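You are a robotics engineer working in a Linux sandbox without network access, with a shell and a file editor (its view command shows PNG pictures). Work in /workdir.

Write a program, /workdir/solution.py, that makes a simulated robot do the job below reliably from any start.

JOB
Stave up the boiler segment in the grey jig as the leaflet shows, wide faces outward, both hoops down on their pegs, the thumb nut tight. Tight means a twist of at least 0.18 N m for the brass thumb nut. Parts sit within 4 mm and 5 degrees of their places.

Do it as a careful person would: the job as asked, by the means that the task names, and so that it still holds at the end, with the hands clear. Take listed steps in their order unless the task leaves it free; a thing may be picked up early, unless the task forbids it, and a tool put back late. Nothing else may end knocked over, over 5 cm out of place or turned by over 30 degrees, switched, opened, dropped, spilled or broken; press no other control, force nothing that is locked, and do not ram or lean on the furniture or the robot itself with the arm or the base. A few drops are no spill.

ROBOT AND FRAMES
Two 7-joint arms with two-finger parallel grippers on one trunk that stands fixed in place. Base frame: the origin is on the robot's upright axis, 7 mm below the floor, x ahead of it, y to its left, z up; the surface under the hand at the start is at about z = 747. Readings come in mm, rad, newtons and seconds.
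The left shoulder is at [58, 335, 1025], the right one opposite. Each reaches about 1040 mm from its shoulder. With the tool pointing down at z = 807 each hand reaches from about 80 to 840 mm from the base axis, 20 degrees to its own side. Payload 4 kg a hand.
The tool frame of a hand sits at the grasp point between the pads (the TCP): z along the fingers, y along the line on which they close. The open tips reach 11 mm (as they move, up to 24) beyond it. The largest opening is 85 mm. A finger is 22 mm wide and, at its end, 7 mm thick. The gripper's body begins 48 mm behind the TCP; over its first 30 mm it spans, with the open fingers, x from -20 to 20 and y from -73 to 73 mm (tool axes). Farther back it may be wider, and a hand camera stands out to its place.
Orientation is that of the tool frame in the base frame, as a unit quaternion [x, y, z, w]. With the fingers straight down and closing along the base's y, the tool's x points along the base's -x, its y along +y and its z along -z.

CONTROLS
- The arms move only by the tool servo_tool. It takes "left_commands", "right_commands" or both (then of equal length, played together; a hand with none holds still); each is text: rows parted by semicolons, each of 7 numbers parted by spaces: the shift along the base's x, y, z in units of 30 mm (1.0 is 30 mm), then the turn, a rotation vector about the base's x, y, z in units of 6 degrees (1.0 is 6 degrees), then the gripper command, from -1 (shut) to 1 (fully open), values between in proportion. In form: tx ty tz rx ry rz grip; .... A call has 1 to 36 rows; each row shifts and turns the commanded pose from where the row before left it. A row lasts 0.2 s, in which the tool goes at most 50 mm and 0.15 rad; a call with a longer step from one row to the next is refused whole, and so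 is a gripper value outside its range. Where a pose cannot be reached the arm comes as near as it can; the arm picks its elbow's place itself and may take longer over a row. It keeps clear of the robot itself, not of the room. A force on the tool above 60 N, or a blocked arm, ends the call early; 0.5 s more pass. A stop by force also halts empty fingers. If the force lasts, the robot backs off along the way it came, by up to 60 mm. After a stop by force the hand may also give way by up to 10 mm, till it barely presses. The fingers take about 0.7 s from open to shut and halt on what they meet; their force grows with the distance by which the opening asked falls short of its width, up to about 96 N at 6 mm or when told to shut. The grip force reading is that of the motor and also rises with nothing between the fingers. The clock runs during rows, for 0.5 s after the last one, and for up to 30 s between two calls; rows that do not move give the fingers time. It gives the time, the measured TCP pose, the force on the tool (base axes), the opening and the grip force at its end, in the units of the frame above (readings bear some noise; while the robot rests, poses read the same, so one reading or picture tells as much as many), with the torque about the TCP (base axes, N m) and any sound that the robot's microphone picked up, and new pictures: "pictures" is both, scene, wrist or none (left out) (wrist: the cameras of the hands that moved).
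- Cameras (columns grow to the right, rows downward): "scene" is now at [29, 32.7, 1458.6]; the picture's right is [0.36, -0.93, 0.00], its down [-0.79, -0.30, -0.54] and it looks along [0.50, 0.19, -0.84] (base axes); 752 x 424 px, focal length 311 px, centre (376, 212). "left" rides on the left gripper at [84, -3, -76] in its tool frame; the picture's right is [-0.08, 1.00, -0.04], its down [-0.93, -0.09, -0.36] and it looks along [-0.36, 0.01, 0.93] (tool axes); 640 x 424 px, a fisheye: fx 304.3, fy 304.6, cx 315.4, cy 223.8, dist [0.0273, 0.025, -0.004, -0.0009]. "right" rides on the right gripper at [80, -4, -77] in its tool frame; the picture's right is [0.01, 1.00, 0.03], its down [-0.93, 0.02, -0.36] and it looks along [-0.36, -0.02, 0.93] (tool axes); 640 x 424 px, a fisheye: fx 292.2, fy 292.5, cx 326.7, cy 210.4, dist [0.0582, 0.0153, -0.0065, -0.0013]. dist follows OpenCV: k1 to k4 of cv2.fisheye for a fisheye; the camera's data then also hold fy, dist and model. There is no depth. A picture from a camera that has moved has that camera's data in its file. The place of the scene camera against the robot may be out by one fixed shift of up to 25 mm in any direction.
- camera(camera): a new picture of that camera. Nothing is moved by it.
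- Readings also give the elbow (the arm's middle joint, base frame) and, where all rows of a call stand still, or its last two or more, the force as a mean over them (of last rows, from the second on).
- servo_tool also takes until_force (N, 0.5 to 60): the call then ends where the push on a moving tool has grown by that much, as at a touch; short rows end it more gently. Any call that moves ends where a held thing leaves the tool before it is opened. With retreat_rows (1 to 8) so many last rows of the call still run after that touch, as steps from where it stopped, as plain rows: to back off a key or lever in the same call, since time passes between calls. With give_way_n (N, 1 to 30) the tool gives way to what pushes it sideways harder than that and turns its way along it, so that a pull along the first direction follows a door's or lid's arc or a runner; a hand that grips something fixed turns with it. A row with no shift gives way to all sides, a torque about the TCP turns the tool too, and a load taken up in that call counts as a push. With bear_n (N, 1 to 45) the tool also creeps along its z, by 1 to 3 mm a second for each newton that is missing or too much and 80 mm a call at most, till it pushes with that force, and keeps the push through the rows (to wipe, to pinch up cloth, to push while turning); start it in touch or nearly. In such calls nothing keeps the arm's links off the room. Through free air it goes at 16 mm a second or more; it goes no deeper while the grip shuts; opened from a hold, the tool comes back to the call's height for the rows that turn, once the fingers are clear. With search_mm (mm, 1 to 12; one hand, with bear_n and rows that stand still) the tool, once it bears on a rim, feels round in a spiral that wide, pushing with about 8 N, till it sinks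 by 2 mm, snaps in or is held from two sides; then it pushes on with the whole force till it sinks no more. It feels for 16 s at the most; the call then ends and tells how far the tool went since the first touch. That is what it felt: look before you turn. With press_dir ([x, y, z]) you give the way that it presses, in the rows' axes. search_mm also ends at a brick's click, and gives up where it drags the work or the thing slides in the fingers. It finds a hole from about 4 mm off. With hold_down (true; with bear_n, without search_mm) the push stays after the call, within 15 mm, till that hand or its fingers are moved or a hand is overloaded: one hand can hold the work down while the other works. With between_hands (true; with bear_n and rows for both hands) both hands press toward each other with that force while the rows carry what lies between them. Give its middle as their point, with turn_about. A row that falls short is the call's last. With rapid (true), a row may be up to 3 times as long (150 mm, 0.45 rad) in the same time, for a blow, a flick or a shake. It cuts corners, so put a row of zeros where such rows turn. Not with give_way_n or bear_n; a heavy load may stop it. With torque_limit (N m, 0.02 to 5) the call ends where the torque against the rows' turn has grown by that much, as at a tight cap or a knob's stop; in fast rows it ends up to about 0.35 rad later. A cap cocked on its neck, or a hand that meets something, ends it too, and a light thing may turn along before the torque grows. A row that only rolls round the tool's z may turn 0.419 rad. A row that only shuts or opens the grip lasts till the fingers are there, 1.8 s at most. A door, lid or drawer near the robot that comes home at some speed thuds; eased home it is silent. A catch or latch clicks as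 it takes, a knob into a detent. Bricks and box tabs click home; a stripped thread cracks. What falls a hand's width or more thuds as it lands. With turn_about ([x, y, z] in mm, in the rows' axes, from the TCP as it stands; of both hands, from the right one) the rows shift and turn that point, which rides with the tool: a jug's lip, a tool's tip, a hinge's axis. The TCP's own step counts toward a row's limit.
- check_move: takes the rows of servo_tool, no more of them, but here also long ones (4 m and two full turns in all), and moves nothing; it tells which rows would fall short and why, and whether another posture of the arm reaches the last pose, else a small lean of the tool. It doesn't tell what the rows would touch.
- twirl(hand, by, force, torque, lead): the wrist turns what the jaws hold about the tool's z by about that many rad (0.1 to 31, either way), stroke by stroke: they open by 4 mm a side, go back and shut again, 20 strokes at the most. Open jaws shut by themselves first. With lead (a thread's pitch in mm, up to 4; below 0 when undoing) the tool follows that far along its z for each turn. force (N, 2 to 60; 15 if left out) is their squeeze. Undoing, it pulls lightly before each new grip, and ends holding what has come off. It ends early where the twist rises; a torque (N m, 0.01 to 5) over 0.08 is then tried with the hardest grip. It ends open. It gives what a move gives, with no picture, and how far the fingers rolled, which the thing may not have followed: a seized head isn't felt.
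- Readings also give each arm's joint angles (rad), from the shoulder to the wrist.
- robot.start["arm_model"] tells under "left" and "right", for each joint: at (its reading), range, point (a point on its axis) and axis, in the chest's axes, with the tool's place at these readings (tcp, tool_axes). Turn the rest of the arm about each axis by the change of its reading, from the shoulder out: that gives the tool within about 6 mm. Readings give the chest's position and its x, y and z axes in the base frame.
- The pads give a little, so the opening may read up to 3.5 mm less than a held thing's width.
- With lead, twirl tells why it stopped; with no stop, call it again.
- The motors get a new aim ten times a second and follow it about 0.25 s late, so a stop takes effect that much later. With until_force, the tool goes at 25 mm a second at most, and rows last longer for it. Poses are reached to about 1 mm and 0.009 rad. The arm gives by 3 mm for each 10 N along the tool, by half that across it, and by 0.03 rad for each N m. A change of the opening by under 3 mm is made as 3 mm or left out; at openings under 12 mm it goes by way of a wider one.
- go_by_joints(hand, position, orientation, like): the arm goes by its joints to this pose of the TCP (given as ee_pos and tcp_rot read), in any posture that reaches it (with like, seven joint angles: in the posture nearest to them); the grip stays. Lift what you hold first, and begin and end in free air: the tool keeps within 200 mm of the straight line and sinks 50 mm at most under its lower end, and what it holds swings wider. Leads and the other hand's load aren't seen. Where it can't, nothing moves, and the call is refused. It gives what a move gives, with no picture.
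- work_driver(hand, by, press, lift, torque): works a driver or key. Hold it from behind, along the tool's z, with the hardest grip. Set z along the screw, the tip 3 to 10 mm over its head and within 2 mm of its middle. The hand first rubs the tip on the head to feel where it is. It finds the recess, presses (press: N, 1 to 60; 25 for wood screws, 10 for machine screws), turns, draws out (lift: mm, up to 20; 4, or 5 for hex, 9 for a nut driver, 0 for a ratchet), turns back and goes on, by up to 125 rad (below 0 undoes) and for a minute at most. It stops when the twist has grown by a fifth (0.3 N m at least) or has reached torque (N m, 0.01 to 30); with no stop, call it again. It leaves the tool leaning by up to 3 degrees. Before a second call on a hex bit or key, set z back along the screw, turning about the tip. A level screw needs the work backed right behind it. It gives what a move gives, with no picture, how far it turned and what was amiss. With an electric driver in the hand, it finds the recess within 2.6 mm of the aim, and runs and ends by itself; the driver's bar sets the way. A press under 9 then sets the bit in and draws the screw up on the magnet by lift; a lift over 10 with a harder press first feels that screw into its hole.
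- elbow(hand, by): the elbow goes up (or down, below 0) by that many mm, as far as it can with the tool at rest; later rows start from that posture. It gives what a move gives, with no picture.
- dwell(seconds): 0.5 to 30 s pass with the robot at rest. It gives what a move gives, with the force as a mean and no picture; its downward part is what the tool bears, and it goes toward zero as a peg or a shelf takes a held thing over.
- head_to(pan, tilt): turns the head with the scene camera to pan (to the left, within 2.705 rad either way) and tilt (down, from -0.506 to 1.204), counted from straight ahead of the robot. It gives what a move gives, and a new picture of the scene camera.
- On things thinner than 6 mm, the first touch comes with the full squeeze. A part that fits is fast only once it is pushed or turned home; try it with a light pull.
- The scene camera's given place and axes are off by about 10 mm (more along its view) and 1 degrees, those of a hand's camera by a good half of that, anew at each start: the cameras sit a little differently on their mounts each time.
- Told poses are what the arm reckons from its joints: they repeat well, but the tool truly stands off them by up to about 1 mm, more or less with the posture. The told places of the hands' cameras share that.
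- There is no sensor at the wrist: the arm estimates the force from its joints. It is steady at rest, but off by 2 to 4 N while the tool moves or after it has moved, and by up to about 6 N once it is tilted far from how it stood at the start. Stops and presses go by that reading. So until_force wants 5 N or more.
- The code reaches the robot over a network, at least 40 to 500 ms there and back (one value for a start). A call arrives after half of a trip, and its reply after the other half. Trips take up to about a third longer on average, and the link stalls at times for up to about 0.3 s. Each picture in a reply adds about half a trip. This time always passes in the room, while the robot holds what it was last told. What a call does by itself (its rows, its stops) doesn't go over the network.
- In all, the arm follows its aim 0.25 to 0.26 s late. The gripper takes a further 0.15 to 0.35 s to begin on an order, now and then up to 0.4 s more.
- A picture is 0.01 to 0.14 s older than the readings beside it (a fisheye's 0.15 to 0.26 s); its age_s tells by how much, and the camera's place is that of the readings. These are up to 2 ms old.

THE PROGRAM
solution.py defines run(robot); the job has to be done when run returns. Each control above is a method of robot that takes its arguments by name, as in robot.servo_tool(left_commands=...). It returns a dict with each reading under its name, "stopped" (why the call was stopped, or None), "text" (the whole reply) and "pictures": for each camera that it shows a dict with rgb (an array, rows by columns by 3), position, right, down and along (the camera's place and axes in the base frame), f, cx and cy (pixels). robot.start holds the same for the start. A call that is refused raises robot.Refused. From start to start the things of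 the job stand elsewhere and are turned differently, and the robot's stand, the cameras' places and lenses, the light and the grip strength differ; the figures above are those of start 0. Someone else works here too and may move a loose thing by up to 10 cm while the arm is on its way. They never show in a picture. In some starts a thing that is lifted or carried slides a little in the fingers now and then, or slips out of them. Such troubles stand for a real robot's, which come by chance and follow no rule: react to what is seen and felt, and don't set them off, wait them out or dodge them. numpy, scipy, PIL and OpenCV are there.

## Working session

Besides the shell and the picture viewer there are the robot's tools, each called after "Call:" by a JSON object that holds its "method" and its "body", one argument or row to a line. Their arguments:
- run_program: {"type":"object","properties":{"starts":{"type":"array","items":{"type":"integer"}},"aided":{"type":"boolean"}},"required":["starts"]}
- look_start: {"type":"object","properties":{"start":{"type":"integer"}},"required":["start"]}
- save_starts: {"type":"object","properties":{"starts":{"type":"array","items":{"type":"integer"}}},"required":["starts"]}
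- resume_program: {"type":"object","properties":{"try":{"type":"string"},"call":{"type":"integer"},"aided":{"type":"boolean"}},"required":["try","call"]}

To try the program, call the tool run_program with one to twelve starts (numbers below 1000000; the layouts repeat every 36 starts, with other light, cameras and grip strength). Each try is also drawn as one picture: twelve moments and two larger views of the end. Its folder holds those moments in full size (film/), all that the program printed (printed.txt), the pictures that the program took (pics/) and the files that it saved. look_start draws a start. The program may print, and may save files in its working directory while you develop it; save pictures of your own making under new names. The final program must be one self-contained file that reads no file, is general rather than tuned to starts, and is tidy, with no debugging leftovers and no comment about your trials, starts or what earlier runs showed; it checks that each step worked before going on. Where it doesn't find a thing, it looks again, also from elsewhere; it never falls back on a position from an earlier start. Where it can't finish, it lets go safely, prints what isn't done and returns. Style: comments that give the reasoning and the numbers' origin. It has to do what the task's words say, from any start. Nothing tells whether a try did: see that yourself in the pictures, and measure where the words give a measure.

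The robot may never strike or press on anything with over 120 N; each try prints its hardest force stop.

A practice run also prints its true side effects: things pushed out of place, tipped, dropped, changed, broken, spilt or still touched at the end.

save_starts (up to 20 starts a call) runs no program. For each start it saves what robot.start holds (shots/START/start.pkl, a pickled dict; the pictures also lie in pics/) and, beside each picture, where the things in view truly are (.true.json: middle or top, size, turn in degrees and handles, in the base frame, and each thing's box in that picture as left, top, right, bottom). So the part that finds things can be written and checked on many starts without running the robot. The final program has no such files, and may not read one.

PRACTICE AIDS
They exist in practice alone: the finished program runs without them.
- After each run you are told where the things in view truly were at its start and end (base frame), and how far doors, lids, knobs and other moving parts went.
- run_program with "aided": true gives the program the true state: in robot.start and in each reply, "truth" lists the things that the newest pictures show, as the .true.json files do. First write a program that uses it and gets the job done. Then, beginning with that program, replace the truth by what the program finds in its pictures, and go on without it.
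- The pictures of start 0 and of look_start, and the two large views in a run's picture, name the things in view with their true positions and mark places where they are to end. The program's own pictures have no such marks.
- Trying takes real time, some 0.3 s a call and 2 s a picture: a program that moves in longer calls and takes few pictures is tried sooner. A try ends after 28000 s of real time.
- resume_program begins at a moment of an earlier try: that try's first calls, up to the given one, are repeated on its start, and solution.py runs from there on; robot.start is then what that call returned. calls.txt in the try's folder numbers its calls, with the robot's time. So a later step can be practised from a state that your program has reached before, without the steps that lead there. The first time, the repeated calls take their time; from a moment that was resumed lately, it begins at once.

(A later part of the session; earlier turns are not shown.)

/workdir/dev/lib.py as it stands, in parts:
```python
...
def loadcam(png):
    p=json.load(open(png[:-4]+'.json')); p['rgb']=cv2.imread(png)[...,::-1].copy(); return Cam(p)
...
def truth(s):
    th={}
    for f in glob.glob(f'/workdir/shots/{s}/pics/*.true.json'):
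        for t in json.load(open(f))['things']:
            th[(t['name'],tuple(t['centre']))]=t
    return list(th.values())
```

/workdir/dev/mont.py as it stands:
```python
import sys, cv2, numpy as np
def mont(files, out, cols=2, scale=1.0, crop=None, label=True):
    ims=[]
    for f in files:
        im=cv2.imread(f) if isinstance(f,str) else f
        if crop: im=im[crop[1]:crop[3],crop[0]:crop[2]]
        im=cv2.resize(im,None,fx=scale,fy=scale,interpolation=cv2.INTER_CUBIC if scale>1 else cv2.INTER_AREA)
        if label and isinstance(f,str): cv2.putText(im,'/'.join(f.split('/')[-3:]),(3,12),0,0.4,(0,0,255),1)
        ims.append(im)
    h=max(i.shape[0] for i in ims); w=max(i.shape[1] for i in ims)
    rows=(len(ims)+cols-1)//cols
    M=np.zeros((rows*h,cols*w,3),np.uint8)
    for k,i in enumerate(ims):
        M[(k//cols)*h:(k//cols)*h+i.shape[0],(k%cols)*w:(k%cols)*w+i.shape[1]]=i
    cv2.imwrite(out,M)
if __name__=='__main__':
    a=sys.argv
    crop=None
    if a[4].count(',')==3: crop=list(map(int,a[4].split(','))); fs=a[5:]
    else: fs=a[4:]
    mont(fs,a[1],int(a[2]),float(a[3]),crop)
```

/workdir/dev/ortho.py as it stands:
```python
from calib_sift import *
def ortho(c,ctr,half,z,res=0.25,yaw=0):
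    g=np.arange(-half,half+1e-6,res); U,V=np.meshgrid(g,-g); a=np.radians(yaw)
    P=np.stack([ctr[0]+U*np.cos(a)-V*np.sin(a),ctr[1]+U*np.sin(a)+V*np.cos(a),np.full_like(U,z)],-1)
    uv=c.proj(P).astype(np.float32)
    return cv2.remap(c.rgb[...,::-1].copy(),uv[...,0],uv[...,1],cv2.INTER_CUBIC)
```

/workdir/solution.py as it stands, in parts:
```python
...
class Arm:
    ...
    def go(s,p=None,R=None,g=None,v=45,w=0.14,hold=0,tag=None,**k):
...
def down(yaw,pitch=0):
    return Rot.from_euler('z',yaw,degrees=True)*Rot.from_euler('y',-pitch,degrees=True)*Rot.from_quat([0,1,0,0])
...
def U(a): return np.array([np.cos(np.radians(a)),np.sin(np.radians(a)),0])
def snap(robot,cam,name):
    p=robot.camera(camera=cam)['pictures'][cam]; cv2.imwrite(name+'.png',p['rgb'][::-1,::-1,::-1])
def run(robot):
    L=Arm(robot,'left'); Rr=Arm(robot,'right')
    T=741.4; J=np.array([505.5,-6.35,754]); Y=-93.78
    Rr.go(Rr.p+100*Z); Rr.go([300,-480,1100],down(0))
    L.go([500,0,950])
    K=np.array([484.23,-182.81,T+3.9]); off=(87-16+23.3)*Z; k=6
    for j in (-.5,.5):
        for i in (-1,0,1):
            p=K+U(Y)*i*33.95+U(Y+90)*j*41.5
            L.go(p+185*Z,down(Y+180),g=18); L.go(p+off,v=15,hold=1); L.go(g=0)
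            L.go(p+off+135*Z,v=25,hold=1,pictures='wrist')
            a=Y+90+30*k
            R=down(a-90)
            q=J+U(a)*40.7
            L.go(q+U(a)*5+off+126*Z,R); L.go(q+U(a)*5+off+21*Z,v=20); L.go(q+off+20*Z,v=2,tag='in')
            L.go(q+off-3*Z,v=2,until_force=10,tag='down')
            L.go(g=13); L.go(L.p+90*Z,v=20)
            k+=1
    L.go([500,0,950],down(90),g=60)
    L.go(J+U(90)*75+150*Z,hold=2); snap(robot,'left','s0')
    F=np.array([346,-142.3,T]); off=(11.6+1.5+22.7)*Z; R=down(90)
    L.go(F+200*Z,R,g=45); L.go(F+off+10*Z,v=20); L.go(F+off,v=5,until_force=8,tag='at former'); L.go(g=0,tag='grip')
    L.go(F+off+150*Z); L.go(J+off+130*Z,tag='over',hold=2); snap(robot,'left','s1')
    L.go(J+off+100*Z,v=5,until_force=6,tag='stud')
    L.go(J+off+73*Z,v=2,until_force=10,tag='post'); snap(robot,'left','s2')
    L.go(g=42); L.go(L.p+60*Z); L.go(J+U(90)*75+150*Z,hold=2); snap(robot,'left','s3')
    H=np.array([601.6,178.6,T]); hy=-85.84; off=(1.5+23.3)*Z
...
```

```bash
cd /workdir; d=$(ls -d runs/* | tail -1); echo $d; cut -c1-220 $d/log.txt; python3 dev/mont.py /tmp/a.png 4 1.25 130,0,510,400 $d/s?.png $(ls $d/pics/*left.png | sed -n 3p)
```

```text
runs/007_start3
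in l 200.2 [465.7, -3.2, 867.4] e [ 0.8  0.5 -0.9] [ 0.2 -0.3  0.2] F [0.1, -0.6, 0.2] w 4.9 42.2
down l 203.2 [464.8, -4.0, 848.6] e [-0.1 -0.3  3.3] [ 0.3 -0.2  0.2] F [-0.7, 0.6, 6.1] w 4.9 42.6
in l 218.5 [468.9, -24.4, 867.9] e [-0.1 -0.1 -0.4] [ 0.2 -0.1  0.3] F [0.4, -0.8, -0.7] w 4.9 42.2
down l 220.5 [469.5, -24.8, 864.2] e [ 0.5 -0.5 18.9] [ 0.  -0.6  0.3] F [1.6, -1.3, 2.3] w 4.9 42.4 stopped in row 6 (left hand): touch
in l 236.4 [483.8, -40.1, 868.1] e [ 0.9  0.1 -0.2] [ 0.2 -0.2  0.1] F [2.1, -1.7, -1.7] w 4.9 43.1
down l 239.5 [484.0, -40.5, 849.4] e [ 1.1 -0.3  4.1] [ 0.1 -0.1  0.1] F [0.1, -1.9, 6.7] w 4.9 42.4
in l 257.5 [503.1, -46.8, 868.2] e [ 0.3  0.2 -0.1] [ 0.2 -0.1  0.3] F [-0.7, -1.4, -2.1] w 4.9 43.0
down l 259.6 [503.7, -47.3, 864.0] e [ 0.9 -0.3 18.7] [ 0.1 -0.1  0.3] F [-1.2, -0.2, 1.3] w 4.9 42.8 stopped in row 7 (left hand): touch
in l 278.4 [525.0, -42.5, 868.2] e [ 1.5  0.4 -0.1] [ 0.2 -0.1  0.1] F [-2.0, -0.9, -1.9] w 4.9 42.5
down l 280.5 [525.2, -43.0, 863.8] e [ 1.7 -0.1 18.5] [ 0.2 -0.1  0.1] F [-1.1, -0.7, -0.3] w 4.9 43.0 stopped in row 7 (left hand): touch
None l 292.6 [502.8, -217.3, 931.7] e [  0.1   0.8 -42.9] [-0.2 -0.3  0.3] F [1.1, 0.5, -1.6] w 0.0 36.7 left hand out of reach, approached as far as the arm can: row 5 (row 5: joint 4 at its end (1 is at the shoulder); [ WARN:0@0.007] global loadsave.cpp:275 findDecoder imread_('runs/007_start3/s?.png'): can't open/read file: check file path/integrity
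Traceback (most recent call last):
  File "/workdir/dev/mont.py", line 21, in <module>
    mont(fs,a[1],int(a[2]),float(a[3]),crop)
    ~~~~^^^^^^^^^^^^^^^^^^^^^^^^^^^^^^^^^^^^
  File "/workdir/dev/mont.py", line 6, in mont
    if crop: im=im[crop[1]:crop[3],crop[0]:crop[2]]
                ~~^^^^^^^^^^^^^^^^^^^^^^^^^^^^^^^^^
TypeError: 'NoneType' object is not subscriptable
```

View /tmp/a.png

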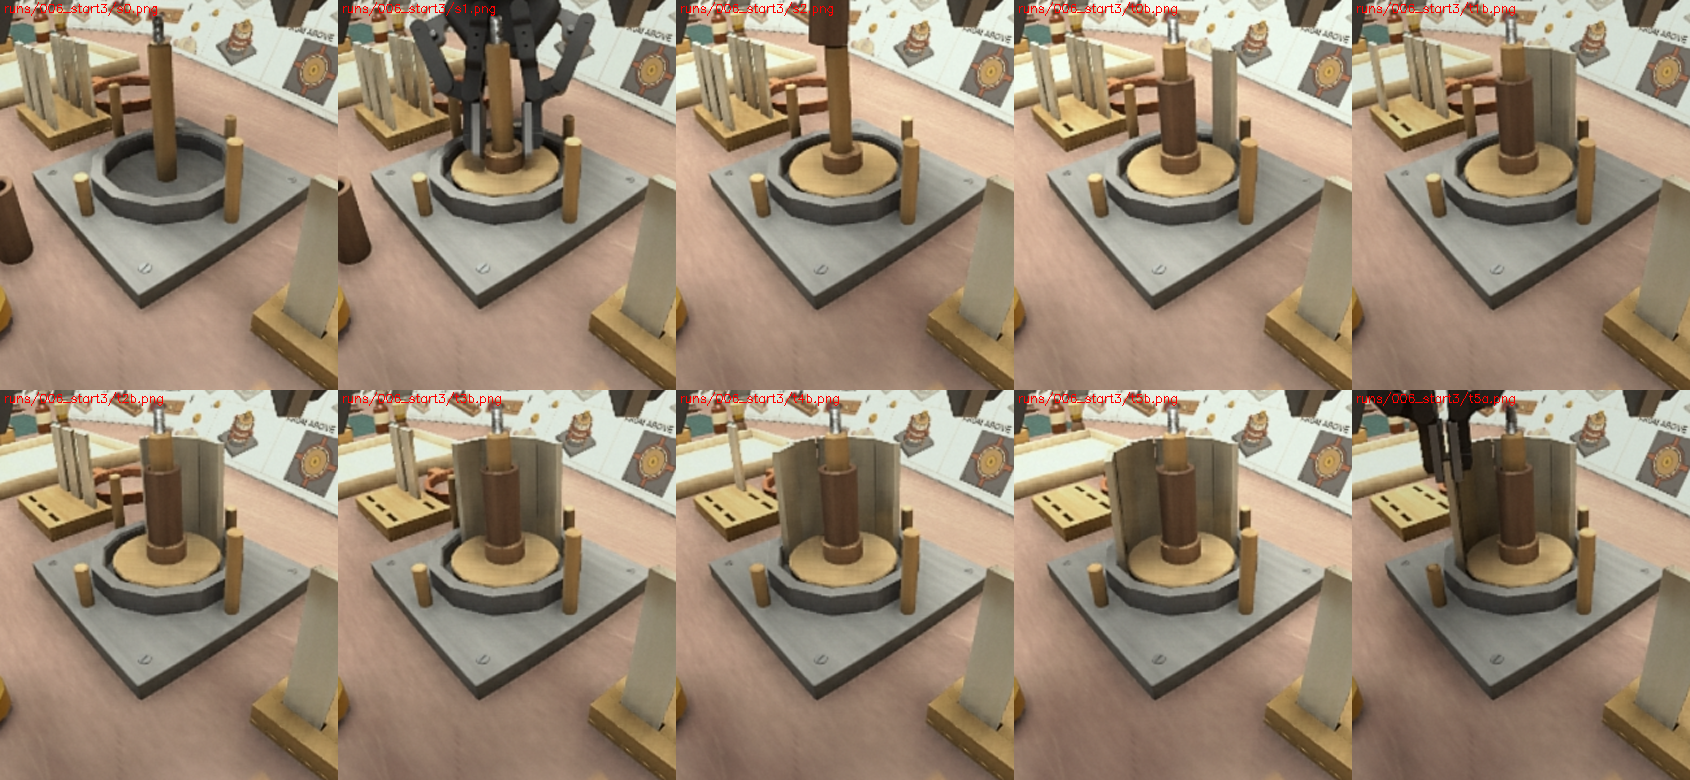

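```bash
cd /workdir; d=runs/007_start3; tail -1 $d/log.txt | cut -c200-; tail -6 $d/calls.txt; ls $d/film;  python3 dev/mont.py /tmp/a.png 3 1 $(ls $d/film/*.png | tail -2) $(ls $d/pics/*left.png | tail -1)
```

```text
is at the shoulder); short by 17.0 mm and 0.0 rad) stopped in row 5 (left hand): the held thing left the tool
156 281.8 s servo_tool
157 283.4 s servo_tool
158 287.1 s servo_tool
159 289.3 s servo_tool
160 291.0 s servo_tool
161 292.6 s servo_tool
00_0s.png
01_19s.png
02_37s.png
03_61s.png
04_80s.png
05_101s.png
06_122s.png
07_146s.png
08_173s.png
09_217s.png
10_254s.png
11_293s.png
```

View /tmp/a.png

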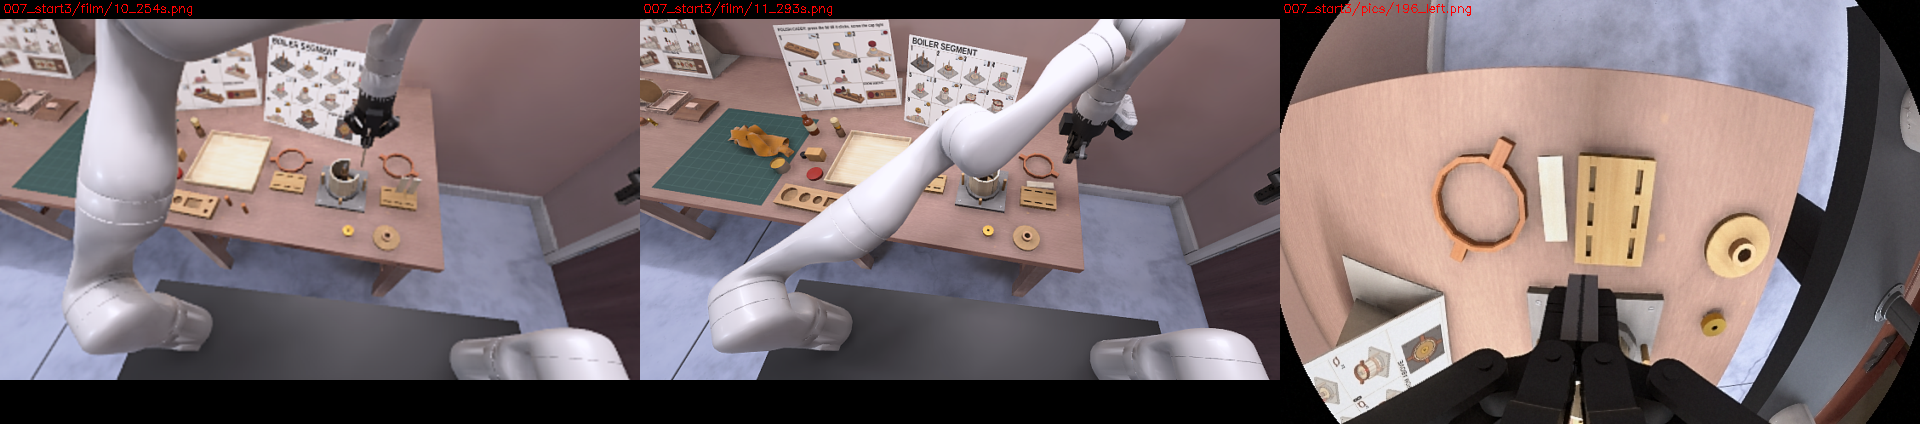

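```bash
cd /workdir; python3 - <<'E'
s=open('solution.py').read()
a=s.index("    Rr.go(Rr.p+100*Z)"); b=s.index("    L.go([500,0,950],down(90),g=60)")
s=s[:a]+'''    L.go([450,300,1000],down(90))
    off=(87-16+23.3)*Z; p=np.array([504,-219,T+3.9])
    Rr.go(p+185*Z,down(Y),g=18); Rr.go(p+off,v=15,hold=1); Rr.go(g=0,tag='grip')
    Rr.go(p+off+115*Z,v=25,hold=1,pictures='wrist')
    a=Y+90+30*11; R=down(a-270); q=J+U(a)*40.2+[1,0,0]
    Rr.go(q+U(a)*5+off+105*Z,R); Rr.go(q+U(a)*5+off+21*Z,v=20); Rr.go(q+off+20*Z,v=2,tag='in'); snap(robot,'right','s7')
    Rr.go(q+off-3*Z,v=2,until_force=10,tag='down')
    Rr.go(g=13); Rr.go(Rr.p+90*Z,v=20); Rr.go([350,-400,1050],down(-120))
'''+s[b:]
open('solution.py','w').write(s)
E
```

```text
(no output)
```

Call:
{"method": "resume_program", "body": {
  "try": "007_start3",
  "call": 157,
  "aided": true
}}

```text
start 3: the program ran to its end; ended at 359 s after 41 calls; force stops 0; side effects: bs hoop is still touched; picture: runs/008_start3/film.png
truly, at the start (base frame, mm): bossed former middle [362.0, 188.0, 754.0], turned -53.0 degrees; bossed former middle [347.0, -143.0, 754.0], turned 135.0 degrees; long spacer sleeve middle [391.0, 11.0, 767.0], turned -138.0 degrees; bevelled stave middle [490.0, 207.0, 789.0], turned -94.0 degrees; bevelled stave middle [488.0, 173.0, 789.0], turned -94.0 degrees; bevelled stave middle [485.0, 139.0, 789.0], turned -94.0 degrees; bevelled stave middle [531.0, 204.0, 789.0], turned -94.0 degrees; bevelled stave middle [529.0, 170.0, 789.0], turned -94.0 degrees; bevelled stave middle [527.0, 136.0, 789.0], turned -94.0 degrees; bevelled stave middle [467.0, -148.0, 789.0], turned -94.0 degrees; bevelled stave middle [465.0, -182.0, 789.0], turned -94.0 degrees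; bevelled stave middle [462.0, -216.0, 789.0], turned -94.0 degrees; bevelled stave middle [508.0, -151.0, 789.0], turned -94.0 degrees; bevelled stave middle [506.0, -185.0, 789.0], turned -94.0 degrees; bevelled stave middle [504.0, -219.0, 789.0], turned -94.0 degrees; clamping hoop middle [603.0, 179.0, 748.0], turned -86.0 degrees
truly, at the end (base frame, mm): bossed former middle [506.0, -7.0, 767.0], turned -54.0 degrees; bossed former middle [506.0, -7.0, 851.0], turned 135.0 degrees; long spacer sleeve middle [507.0, -7.0, 805.0], turned -125.0 degrees; bevelled stave middle [489.0, 30.0, 798.0], turned -153.0 degrees; bevelled stave middle [509.0, 34.0, 798.0], turned 177.0 degrees; bevelled stave middle [466.0, -5.0, 798.0], turned -94.0 degrees; bevelled stave middle [470.0, -26.0, 798.0], turned -63.0 degrees; bevelled stave middle [484.0, -41.0, 798.0], turned -33.0 degrees; bevelled stave middle [508.0, -151.0, 789.0], turned -94.0 degrees; bevelled stave middle [442.0, -176.0, 756.0], turned -106.0 degrees; bevelled stave middle [565.0, -67.0, 757.0], turned 155.0 degrees; clamping hoop middle [507.0, -7.0, 790.0], turned 177.0 degrees; clamping hoop middle [620.0, -191.0, 748.0], turned -121.0 degrees; brass thumb nut middle [354.0, -32.0, 750.0], turned 153.0 degrees; filler wax stick middle [388.0, 283.0, 764.0], turned -66.0 degrees; filler wax stick middle [410.0, 341.0, 764.0], turned -113.0 degrees
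```

```bash
cd /workdir; d=$(ls -d runs/* | tail -1); echo $d; cut -c1-220 $d/log.txt; rm /tmp/a.png; python3 dev/mont.py /tmp/a.png 4 1.25 130,0,510,400 $d/s?.png
```

```text
runs/008_start3
grip r 292.0 [504.3, -218.8, 839.7] e [0.3 0.2 0.1] [0.1 0.1 0.1] F [-0.5, 2.1, 0.0] w 4.9 42.5
in r 301.5 [540.4, -27.8, 868.2] e [ 0.5  0.9 -0.1] [ 0.   0.  -0.2] F [0.4, 0.4, -0.8] w 4.9 42.4
down r 303.3 [540.9, -27.9, 866.3] e [ 1.   0.8 21. ] [-0.1 -0.1 -0.2] F [0.6, 1.5, 3.6] w 4.9 43.1 stopped in row 5 (right hand): touch
at former l 323.4 [346.5, -142.7, 777.4] e [ 0.5 -0.4  0.2] [0.2 0.4 0.2] F [0.4, -1.2, -0.6] w 44.8 0.2
grip l 325.4 [346.0, -142.9, 777.8] e [ 0.  -0.6  0.6] [0.2 0.4 0.2] F [0.5, -0.5, -0.2] w 28.5 46.1
over l 330.4 [505.8, -6.4, 919.7] e [ 0.3 -0.1 -0.1] [0.1 0.4 0.2] F [1.7, -0.9, -1.6] w 28.5 46.1
stud l 332.5 [505.6, -6.8, 889.0] e [ 0.1 -0.5 -0.8] [0.1 0.4 0.2] F [0.0, -0.4, 0.8] w 28.5 45.5
post l 335.4 [505.8, -6.9, 876.9] e [ 0.3 -0.6 14.1] [0.  0.2 0.2] F [0.5, -1.0, 1.0] w 28.5 46.1 stopped in row 12 (left hand): touch
at hoop l 344.4 [606.9, 114.3, 766.0] e [ 0.7 -0.5 -0.2] [0.2 0.4 0.3] F [1.3, -0.3, 0.2] w 31.5 0.0
grip l 345.7 [606.7, 114.1, 765.6] e [ 0.5 -0.7 -0.6] [0.2 0.4 0.3] F [1.1, -0.5, 0.1] w 15.2 46.1
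over l 353.1 [441.2, -3.0, 872.9] e [-0.4 -0.9 -0.9] [ 0.2 -0.   0.2] F [-0.3, 0.2, 1.1] w 15.2 46.7
hoop l 358.8 [440.9, -2.8, 807.5] e [-0.7 -0.7  3.7] [ 0.2 -0.6  0.3] F [0.2, 1.7, 9.6] w 15.2 46.4
```

View /tmp/a.png

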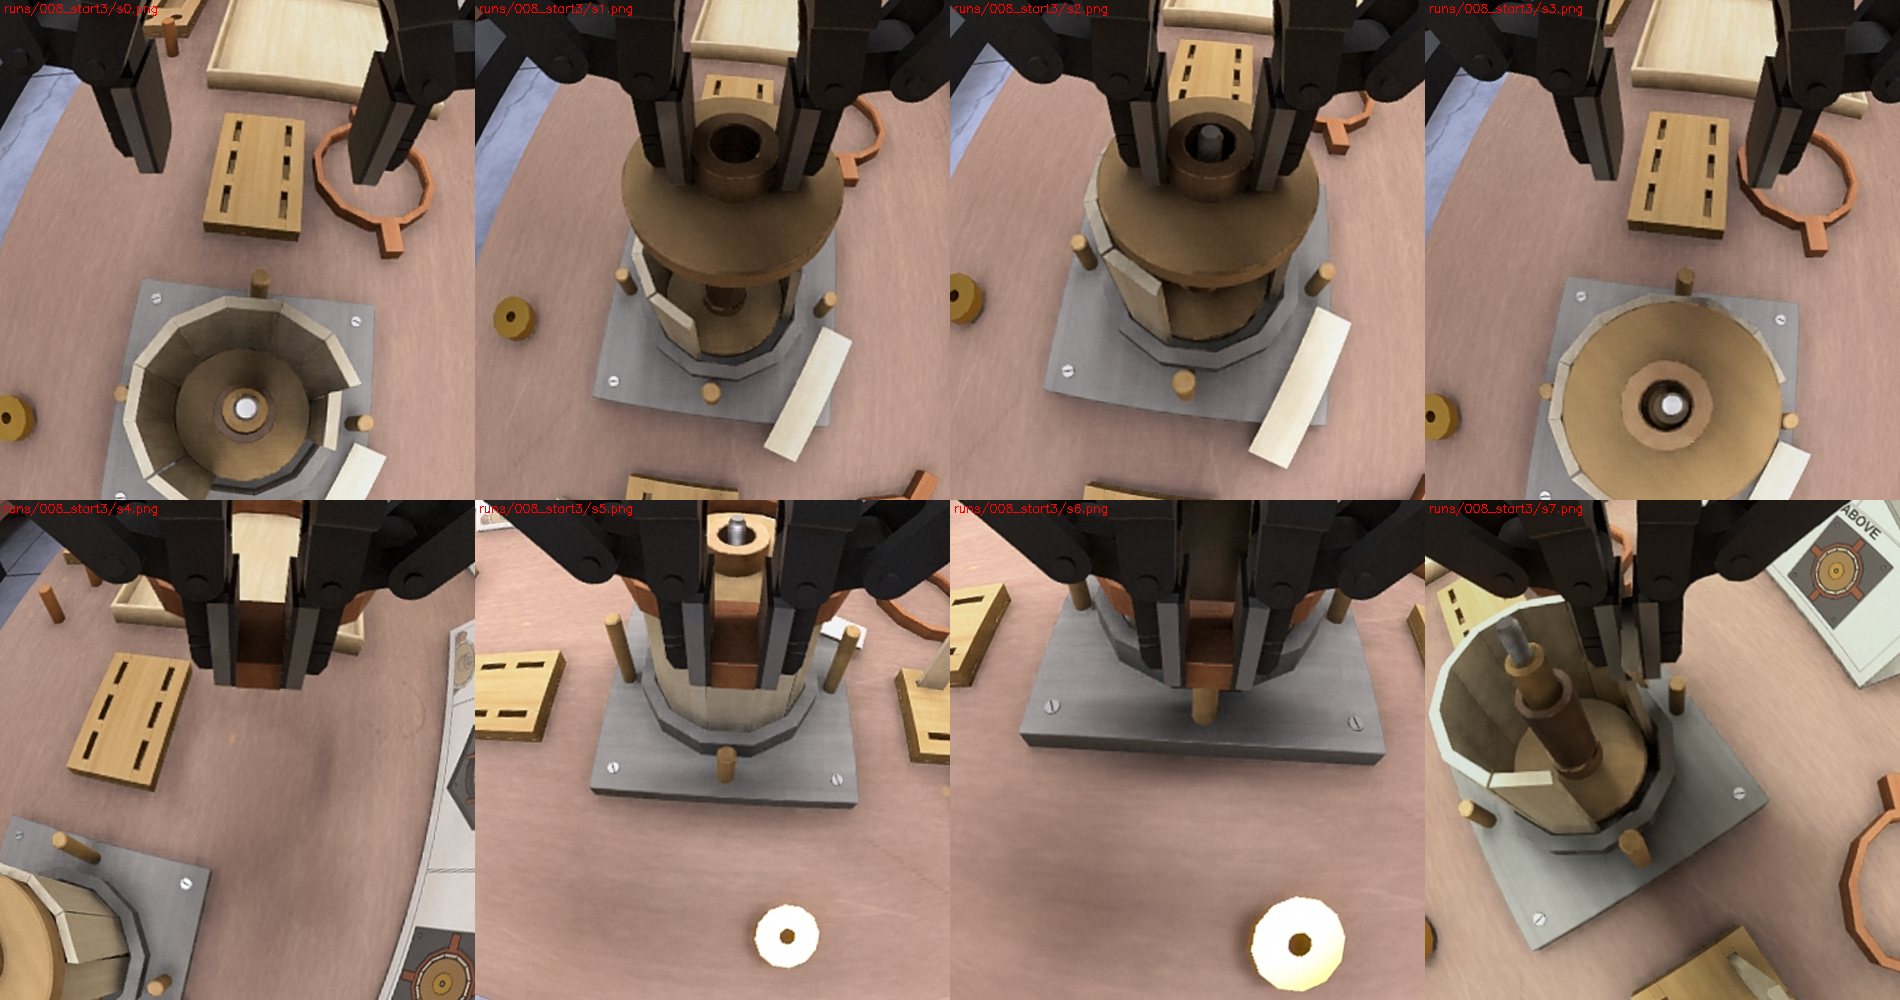

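```bash
cd /workdir/dev; python3 - <<'E'
from ortho import *
from mont import mont
S={'L':np.array([58,335,1025.]),'R':np.array([60,-335,1025.])}
ims=[]
for s in range(36):
    T=truth(s); st=[t for t in T if 'stave' in t['name']]; tz=[t for t in T if 'former' in t['name']][0]['foot_top_z'][0]
    P=np.array([t['centre'] for t in st]); c=P.mean(0); a=np.radians(st[0]['yaw']); c[:2]+=9.7*np.array([-np.sin(a),np.cos(a)])
    def d(k,p,h,ex=0): return int(np.hypot(np.linalg.norm(np.array(p)[:2]-S[k][:2])+ex,tz+h+309-1025))
    u=(P[:,:2]-c[:2])@[np.cos(a),np.sin(a)]; ho=[t for t in T if 'hoop' in t['name']][0]['centre']
    print(s,*[f"{k}: jig {d(k,c,205,46)} Lr {min(d(k,p,120) for p in P[u<0])}-{max(d(k,p,120) for p in P[u<0])} Rr {min(d(k,p,120) for p in P[u>0])}-{max(d(k,p,120) for p in P[u>0])} hoop {d(k,ho,25)} |" for k in S])
    o=[ortho(loadcam(f'../shots/{s}/pics/000_{n}.png'),c,420,tz,2.65,st[0]['yaw']) for n in ('left','right','scene')]
    ims.append(np.median(o,0).astype(np.uint8)[15:255]); cv2.putText(ims[-1],str(s),(3,235),0,.6,(0,0,255),2)
mont(ims,'/tmp/a.png',6)
E
```

```text
0 L: jig 658 Lr 604-670 Rr 550-599 hoop 736 | R: jig 720 Lr 785-857 Rr 447-519 hoop 814 |
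1 L: jig 680 Lr 627-694 Rr 569-616 hoop 729 | R: jig 731 Lr 796-869 Rr 458-532 hoop 823 |
2 L: jig 715 Lr 687-763 Rr 574-622 hoop 805 | R: jig 733 Lr 804-877 Rr 458-530 hoop 821 |
3 L: jig 651 Lr 473-529 Rr 649-725 hoop 569 | R: jig 642 Lr 652-730 Rr 443-505 hoop 749 |
4 L: jig 781 Lr 717-780 Rr 684-734 hoop 884 | R: jig 625 Lr 682-759 Rr 357-434 hoop 750 |
5 L: jig 675 Lr 644-720 Rr 538-584 hoop 770 | R: jig 735 Lr 807-879 Rr 461-532 hoop 816 |
6 L: jig 705 Lr 635-701 Rr 610-666 hoop 774 | R: jig 649 Lr 706-785 Rr 376-454 hoop 770 |
7 L: jig 729 Lr 674-740 Rr 622-670 hoop 803 | R: jig 758 Lr 818-896 Rr 488-567 hoop 905 |
8 L: jig 681 Lr 651-722 Rr 549-592 hoop 781 | R: jig 782 Lr 856-926 Rr 510-580 hoop 893 |
9 L: jig 714 Lr 679-750 Rr 585-629 hoop 796 | R: jig 712 Lr 782-853 Rr 438-509 hoop 779 |
10 L: jig 685 Lr 646-717 Rr 563-606 hoop 764 | R: jig 733 Lr 803-875 Rr 458-532 hoop 842 |
11 L: jig 676 Lr 636-706 Rr 552-593 hoop 763 | R: jig 756 Lr 825-897 Rr 482-554 hoop 859 |
12 L: jig 719 Lr 672-744 Rr 601-645 hoop 805 | R: jig 724 Lr 788-865 Rr 450-526 hoop 856 |
13 L: jig 724 Lr 667-731 Rr 620-667 hoop 817 | R: jig 674 Lr 737-809 Rr 403-475 hoop 796 |
14 L: jig 739 Lr 690-757 Rr 629-674 hoop 806 | R: jig 706 Lr 771-845 Rr 435-510 hoop 822 |
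15 L: jig 721 Lr 677-744 Rr 605-647 hoop 804 | R: jig 691 Lr 759-830 Rr 418-491 hoop 815 |
16 L: jig 735 Lr 665-728 Rr 641-695 hoop 821 | R: jig 634 Lr 690-767 Rr 364-441 hoop 631 |
17 L: jig 655 Lr 615-684 Rr 531-573 hoop 751 | R: jig 747 Lr 817-887 Rr 474-543 hoop 858 |
18 L: jig 769 Lr 705-771 Rr 670-722 hoop 842 | R: jig 614 Lr 670-748 Rr 344-421 hoop 739 |
19 L: jig 712 Lr 642-706 Rr 618-673 hoop 761 | R: jig 669 Lr 727-805 Rr 398-478 hoop 776 |
20 L: jig 658 Lr 633-707 Rr 514-561 hoop 731 | R: jig 794 Lr 868-939 Rr 520-592 hoop 898 |
21 L: jig 598 Lr 412-468 Rr 602-678 hoop 523 | R: jig 594 Lr 615-692 Rr 378-443 hoop 687 |
22 L: jig 667 Lr 630-700 Rr 540-581 hoop 778 | R: jig 775 Lr 846-916 Rr 502-573 hoop 846 |
23 L: jig 774 Lr 710-776 Rr 675-726 hoop 839 | R: jig 671 Lr 726-806 Rr 403-483 hoop 777 |
24 L: jig 726 Lr 685-756 Rr 601-643 hoop 811 | R: jig 815 Lr 880-956 Rr 542-619 hoop 953 |
25 L: jig 739 Lr 692-763 Rr 621-667 hoop 805 | R: jig 731 Lr 795-872 Rr 458-535 hoop 849 |
26 L: jig 688 Lr 651-725 Rr 559-604 hoop 764 | R: jig 807 Lr 874-951 Rr 532-610 hoop 911 |
27 L: jig 712 Lr 668-737 Rr 594-638 hoop 783 | R: jig 683 Lr 751-823 Rr 409-481 hoop 810 |
28 L: jig 753 Lr 595-650 Rr 735-812 hoop 706 | R: jig 756 Lr 754-834 Rr 573-636 hoop 856 |
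29 L: jig 692 Lr 662-733 Rr 555-600 hoop 792 | R: jig 808 Lr 879-949 Rr 534-606 hoop 946 |
30 L: jig 736 Lr 691-761 Rr 617-661 hoop 861 | R: jig 760 Lr 824-901 Rr 487-565 hoop 895 |
31 L: jig 600 Lr 395-459 Rr 615-694 hoop 511 | R: jig 619 Lr 624-703 Rr 430-490 hoop 723 |
32 L: jig 702 Lr 665-736 Rr 575-618 hoop 815 | R: jig 709 Lr 779-850 Rr 435-506 hoop 844 |
33 L: jig 492 Lr 411-472 Rr 415-479 hoop 548 | R: jig 830 Lr 881-959 Rr 573-650 hoop 983 |
34 L: jig 691 Lr 634-698 Rr 589-638 hoop 744 | R: jig 659 Lr 724-796 Rr 386-458 hoop 763 |
35 L: jig 736 Lr 682-752 Rr 627-675 hoop 827 | R: jig 714 Lr 775-854 Rr 441-520 hoop 849 |
```

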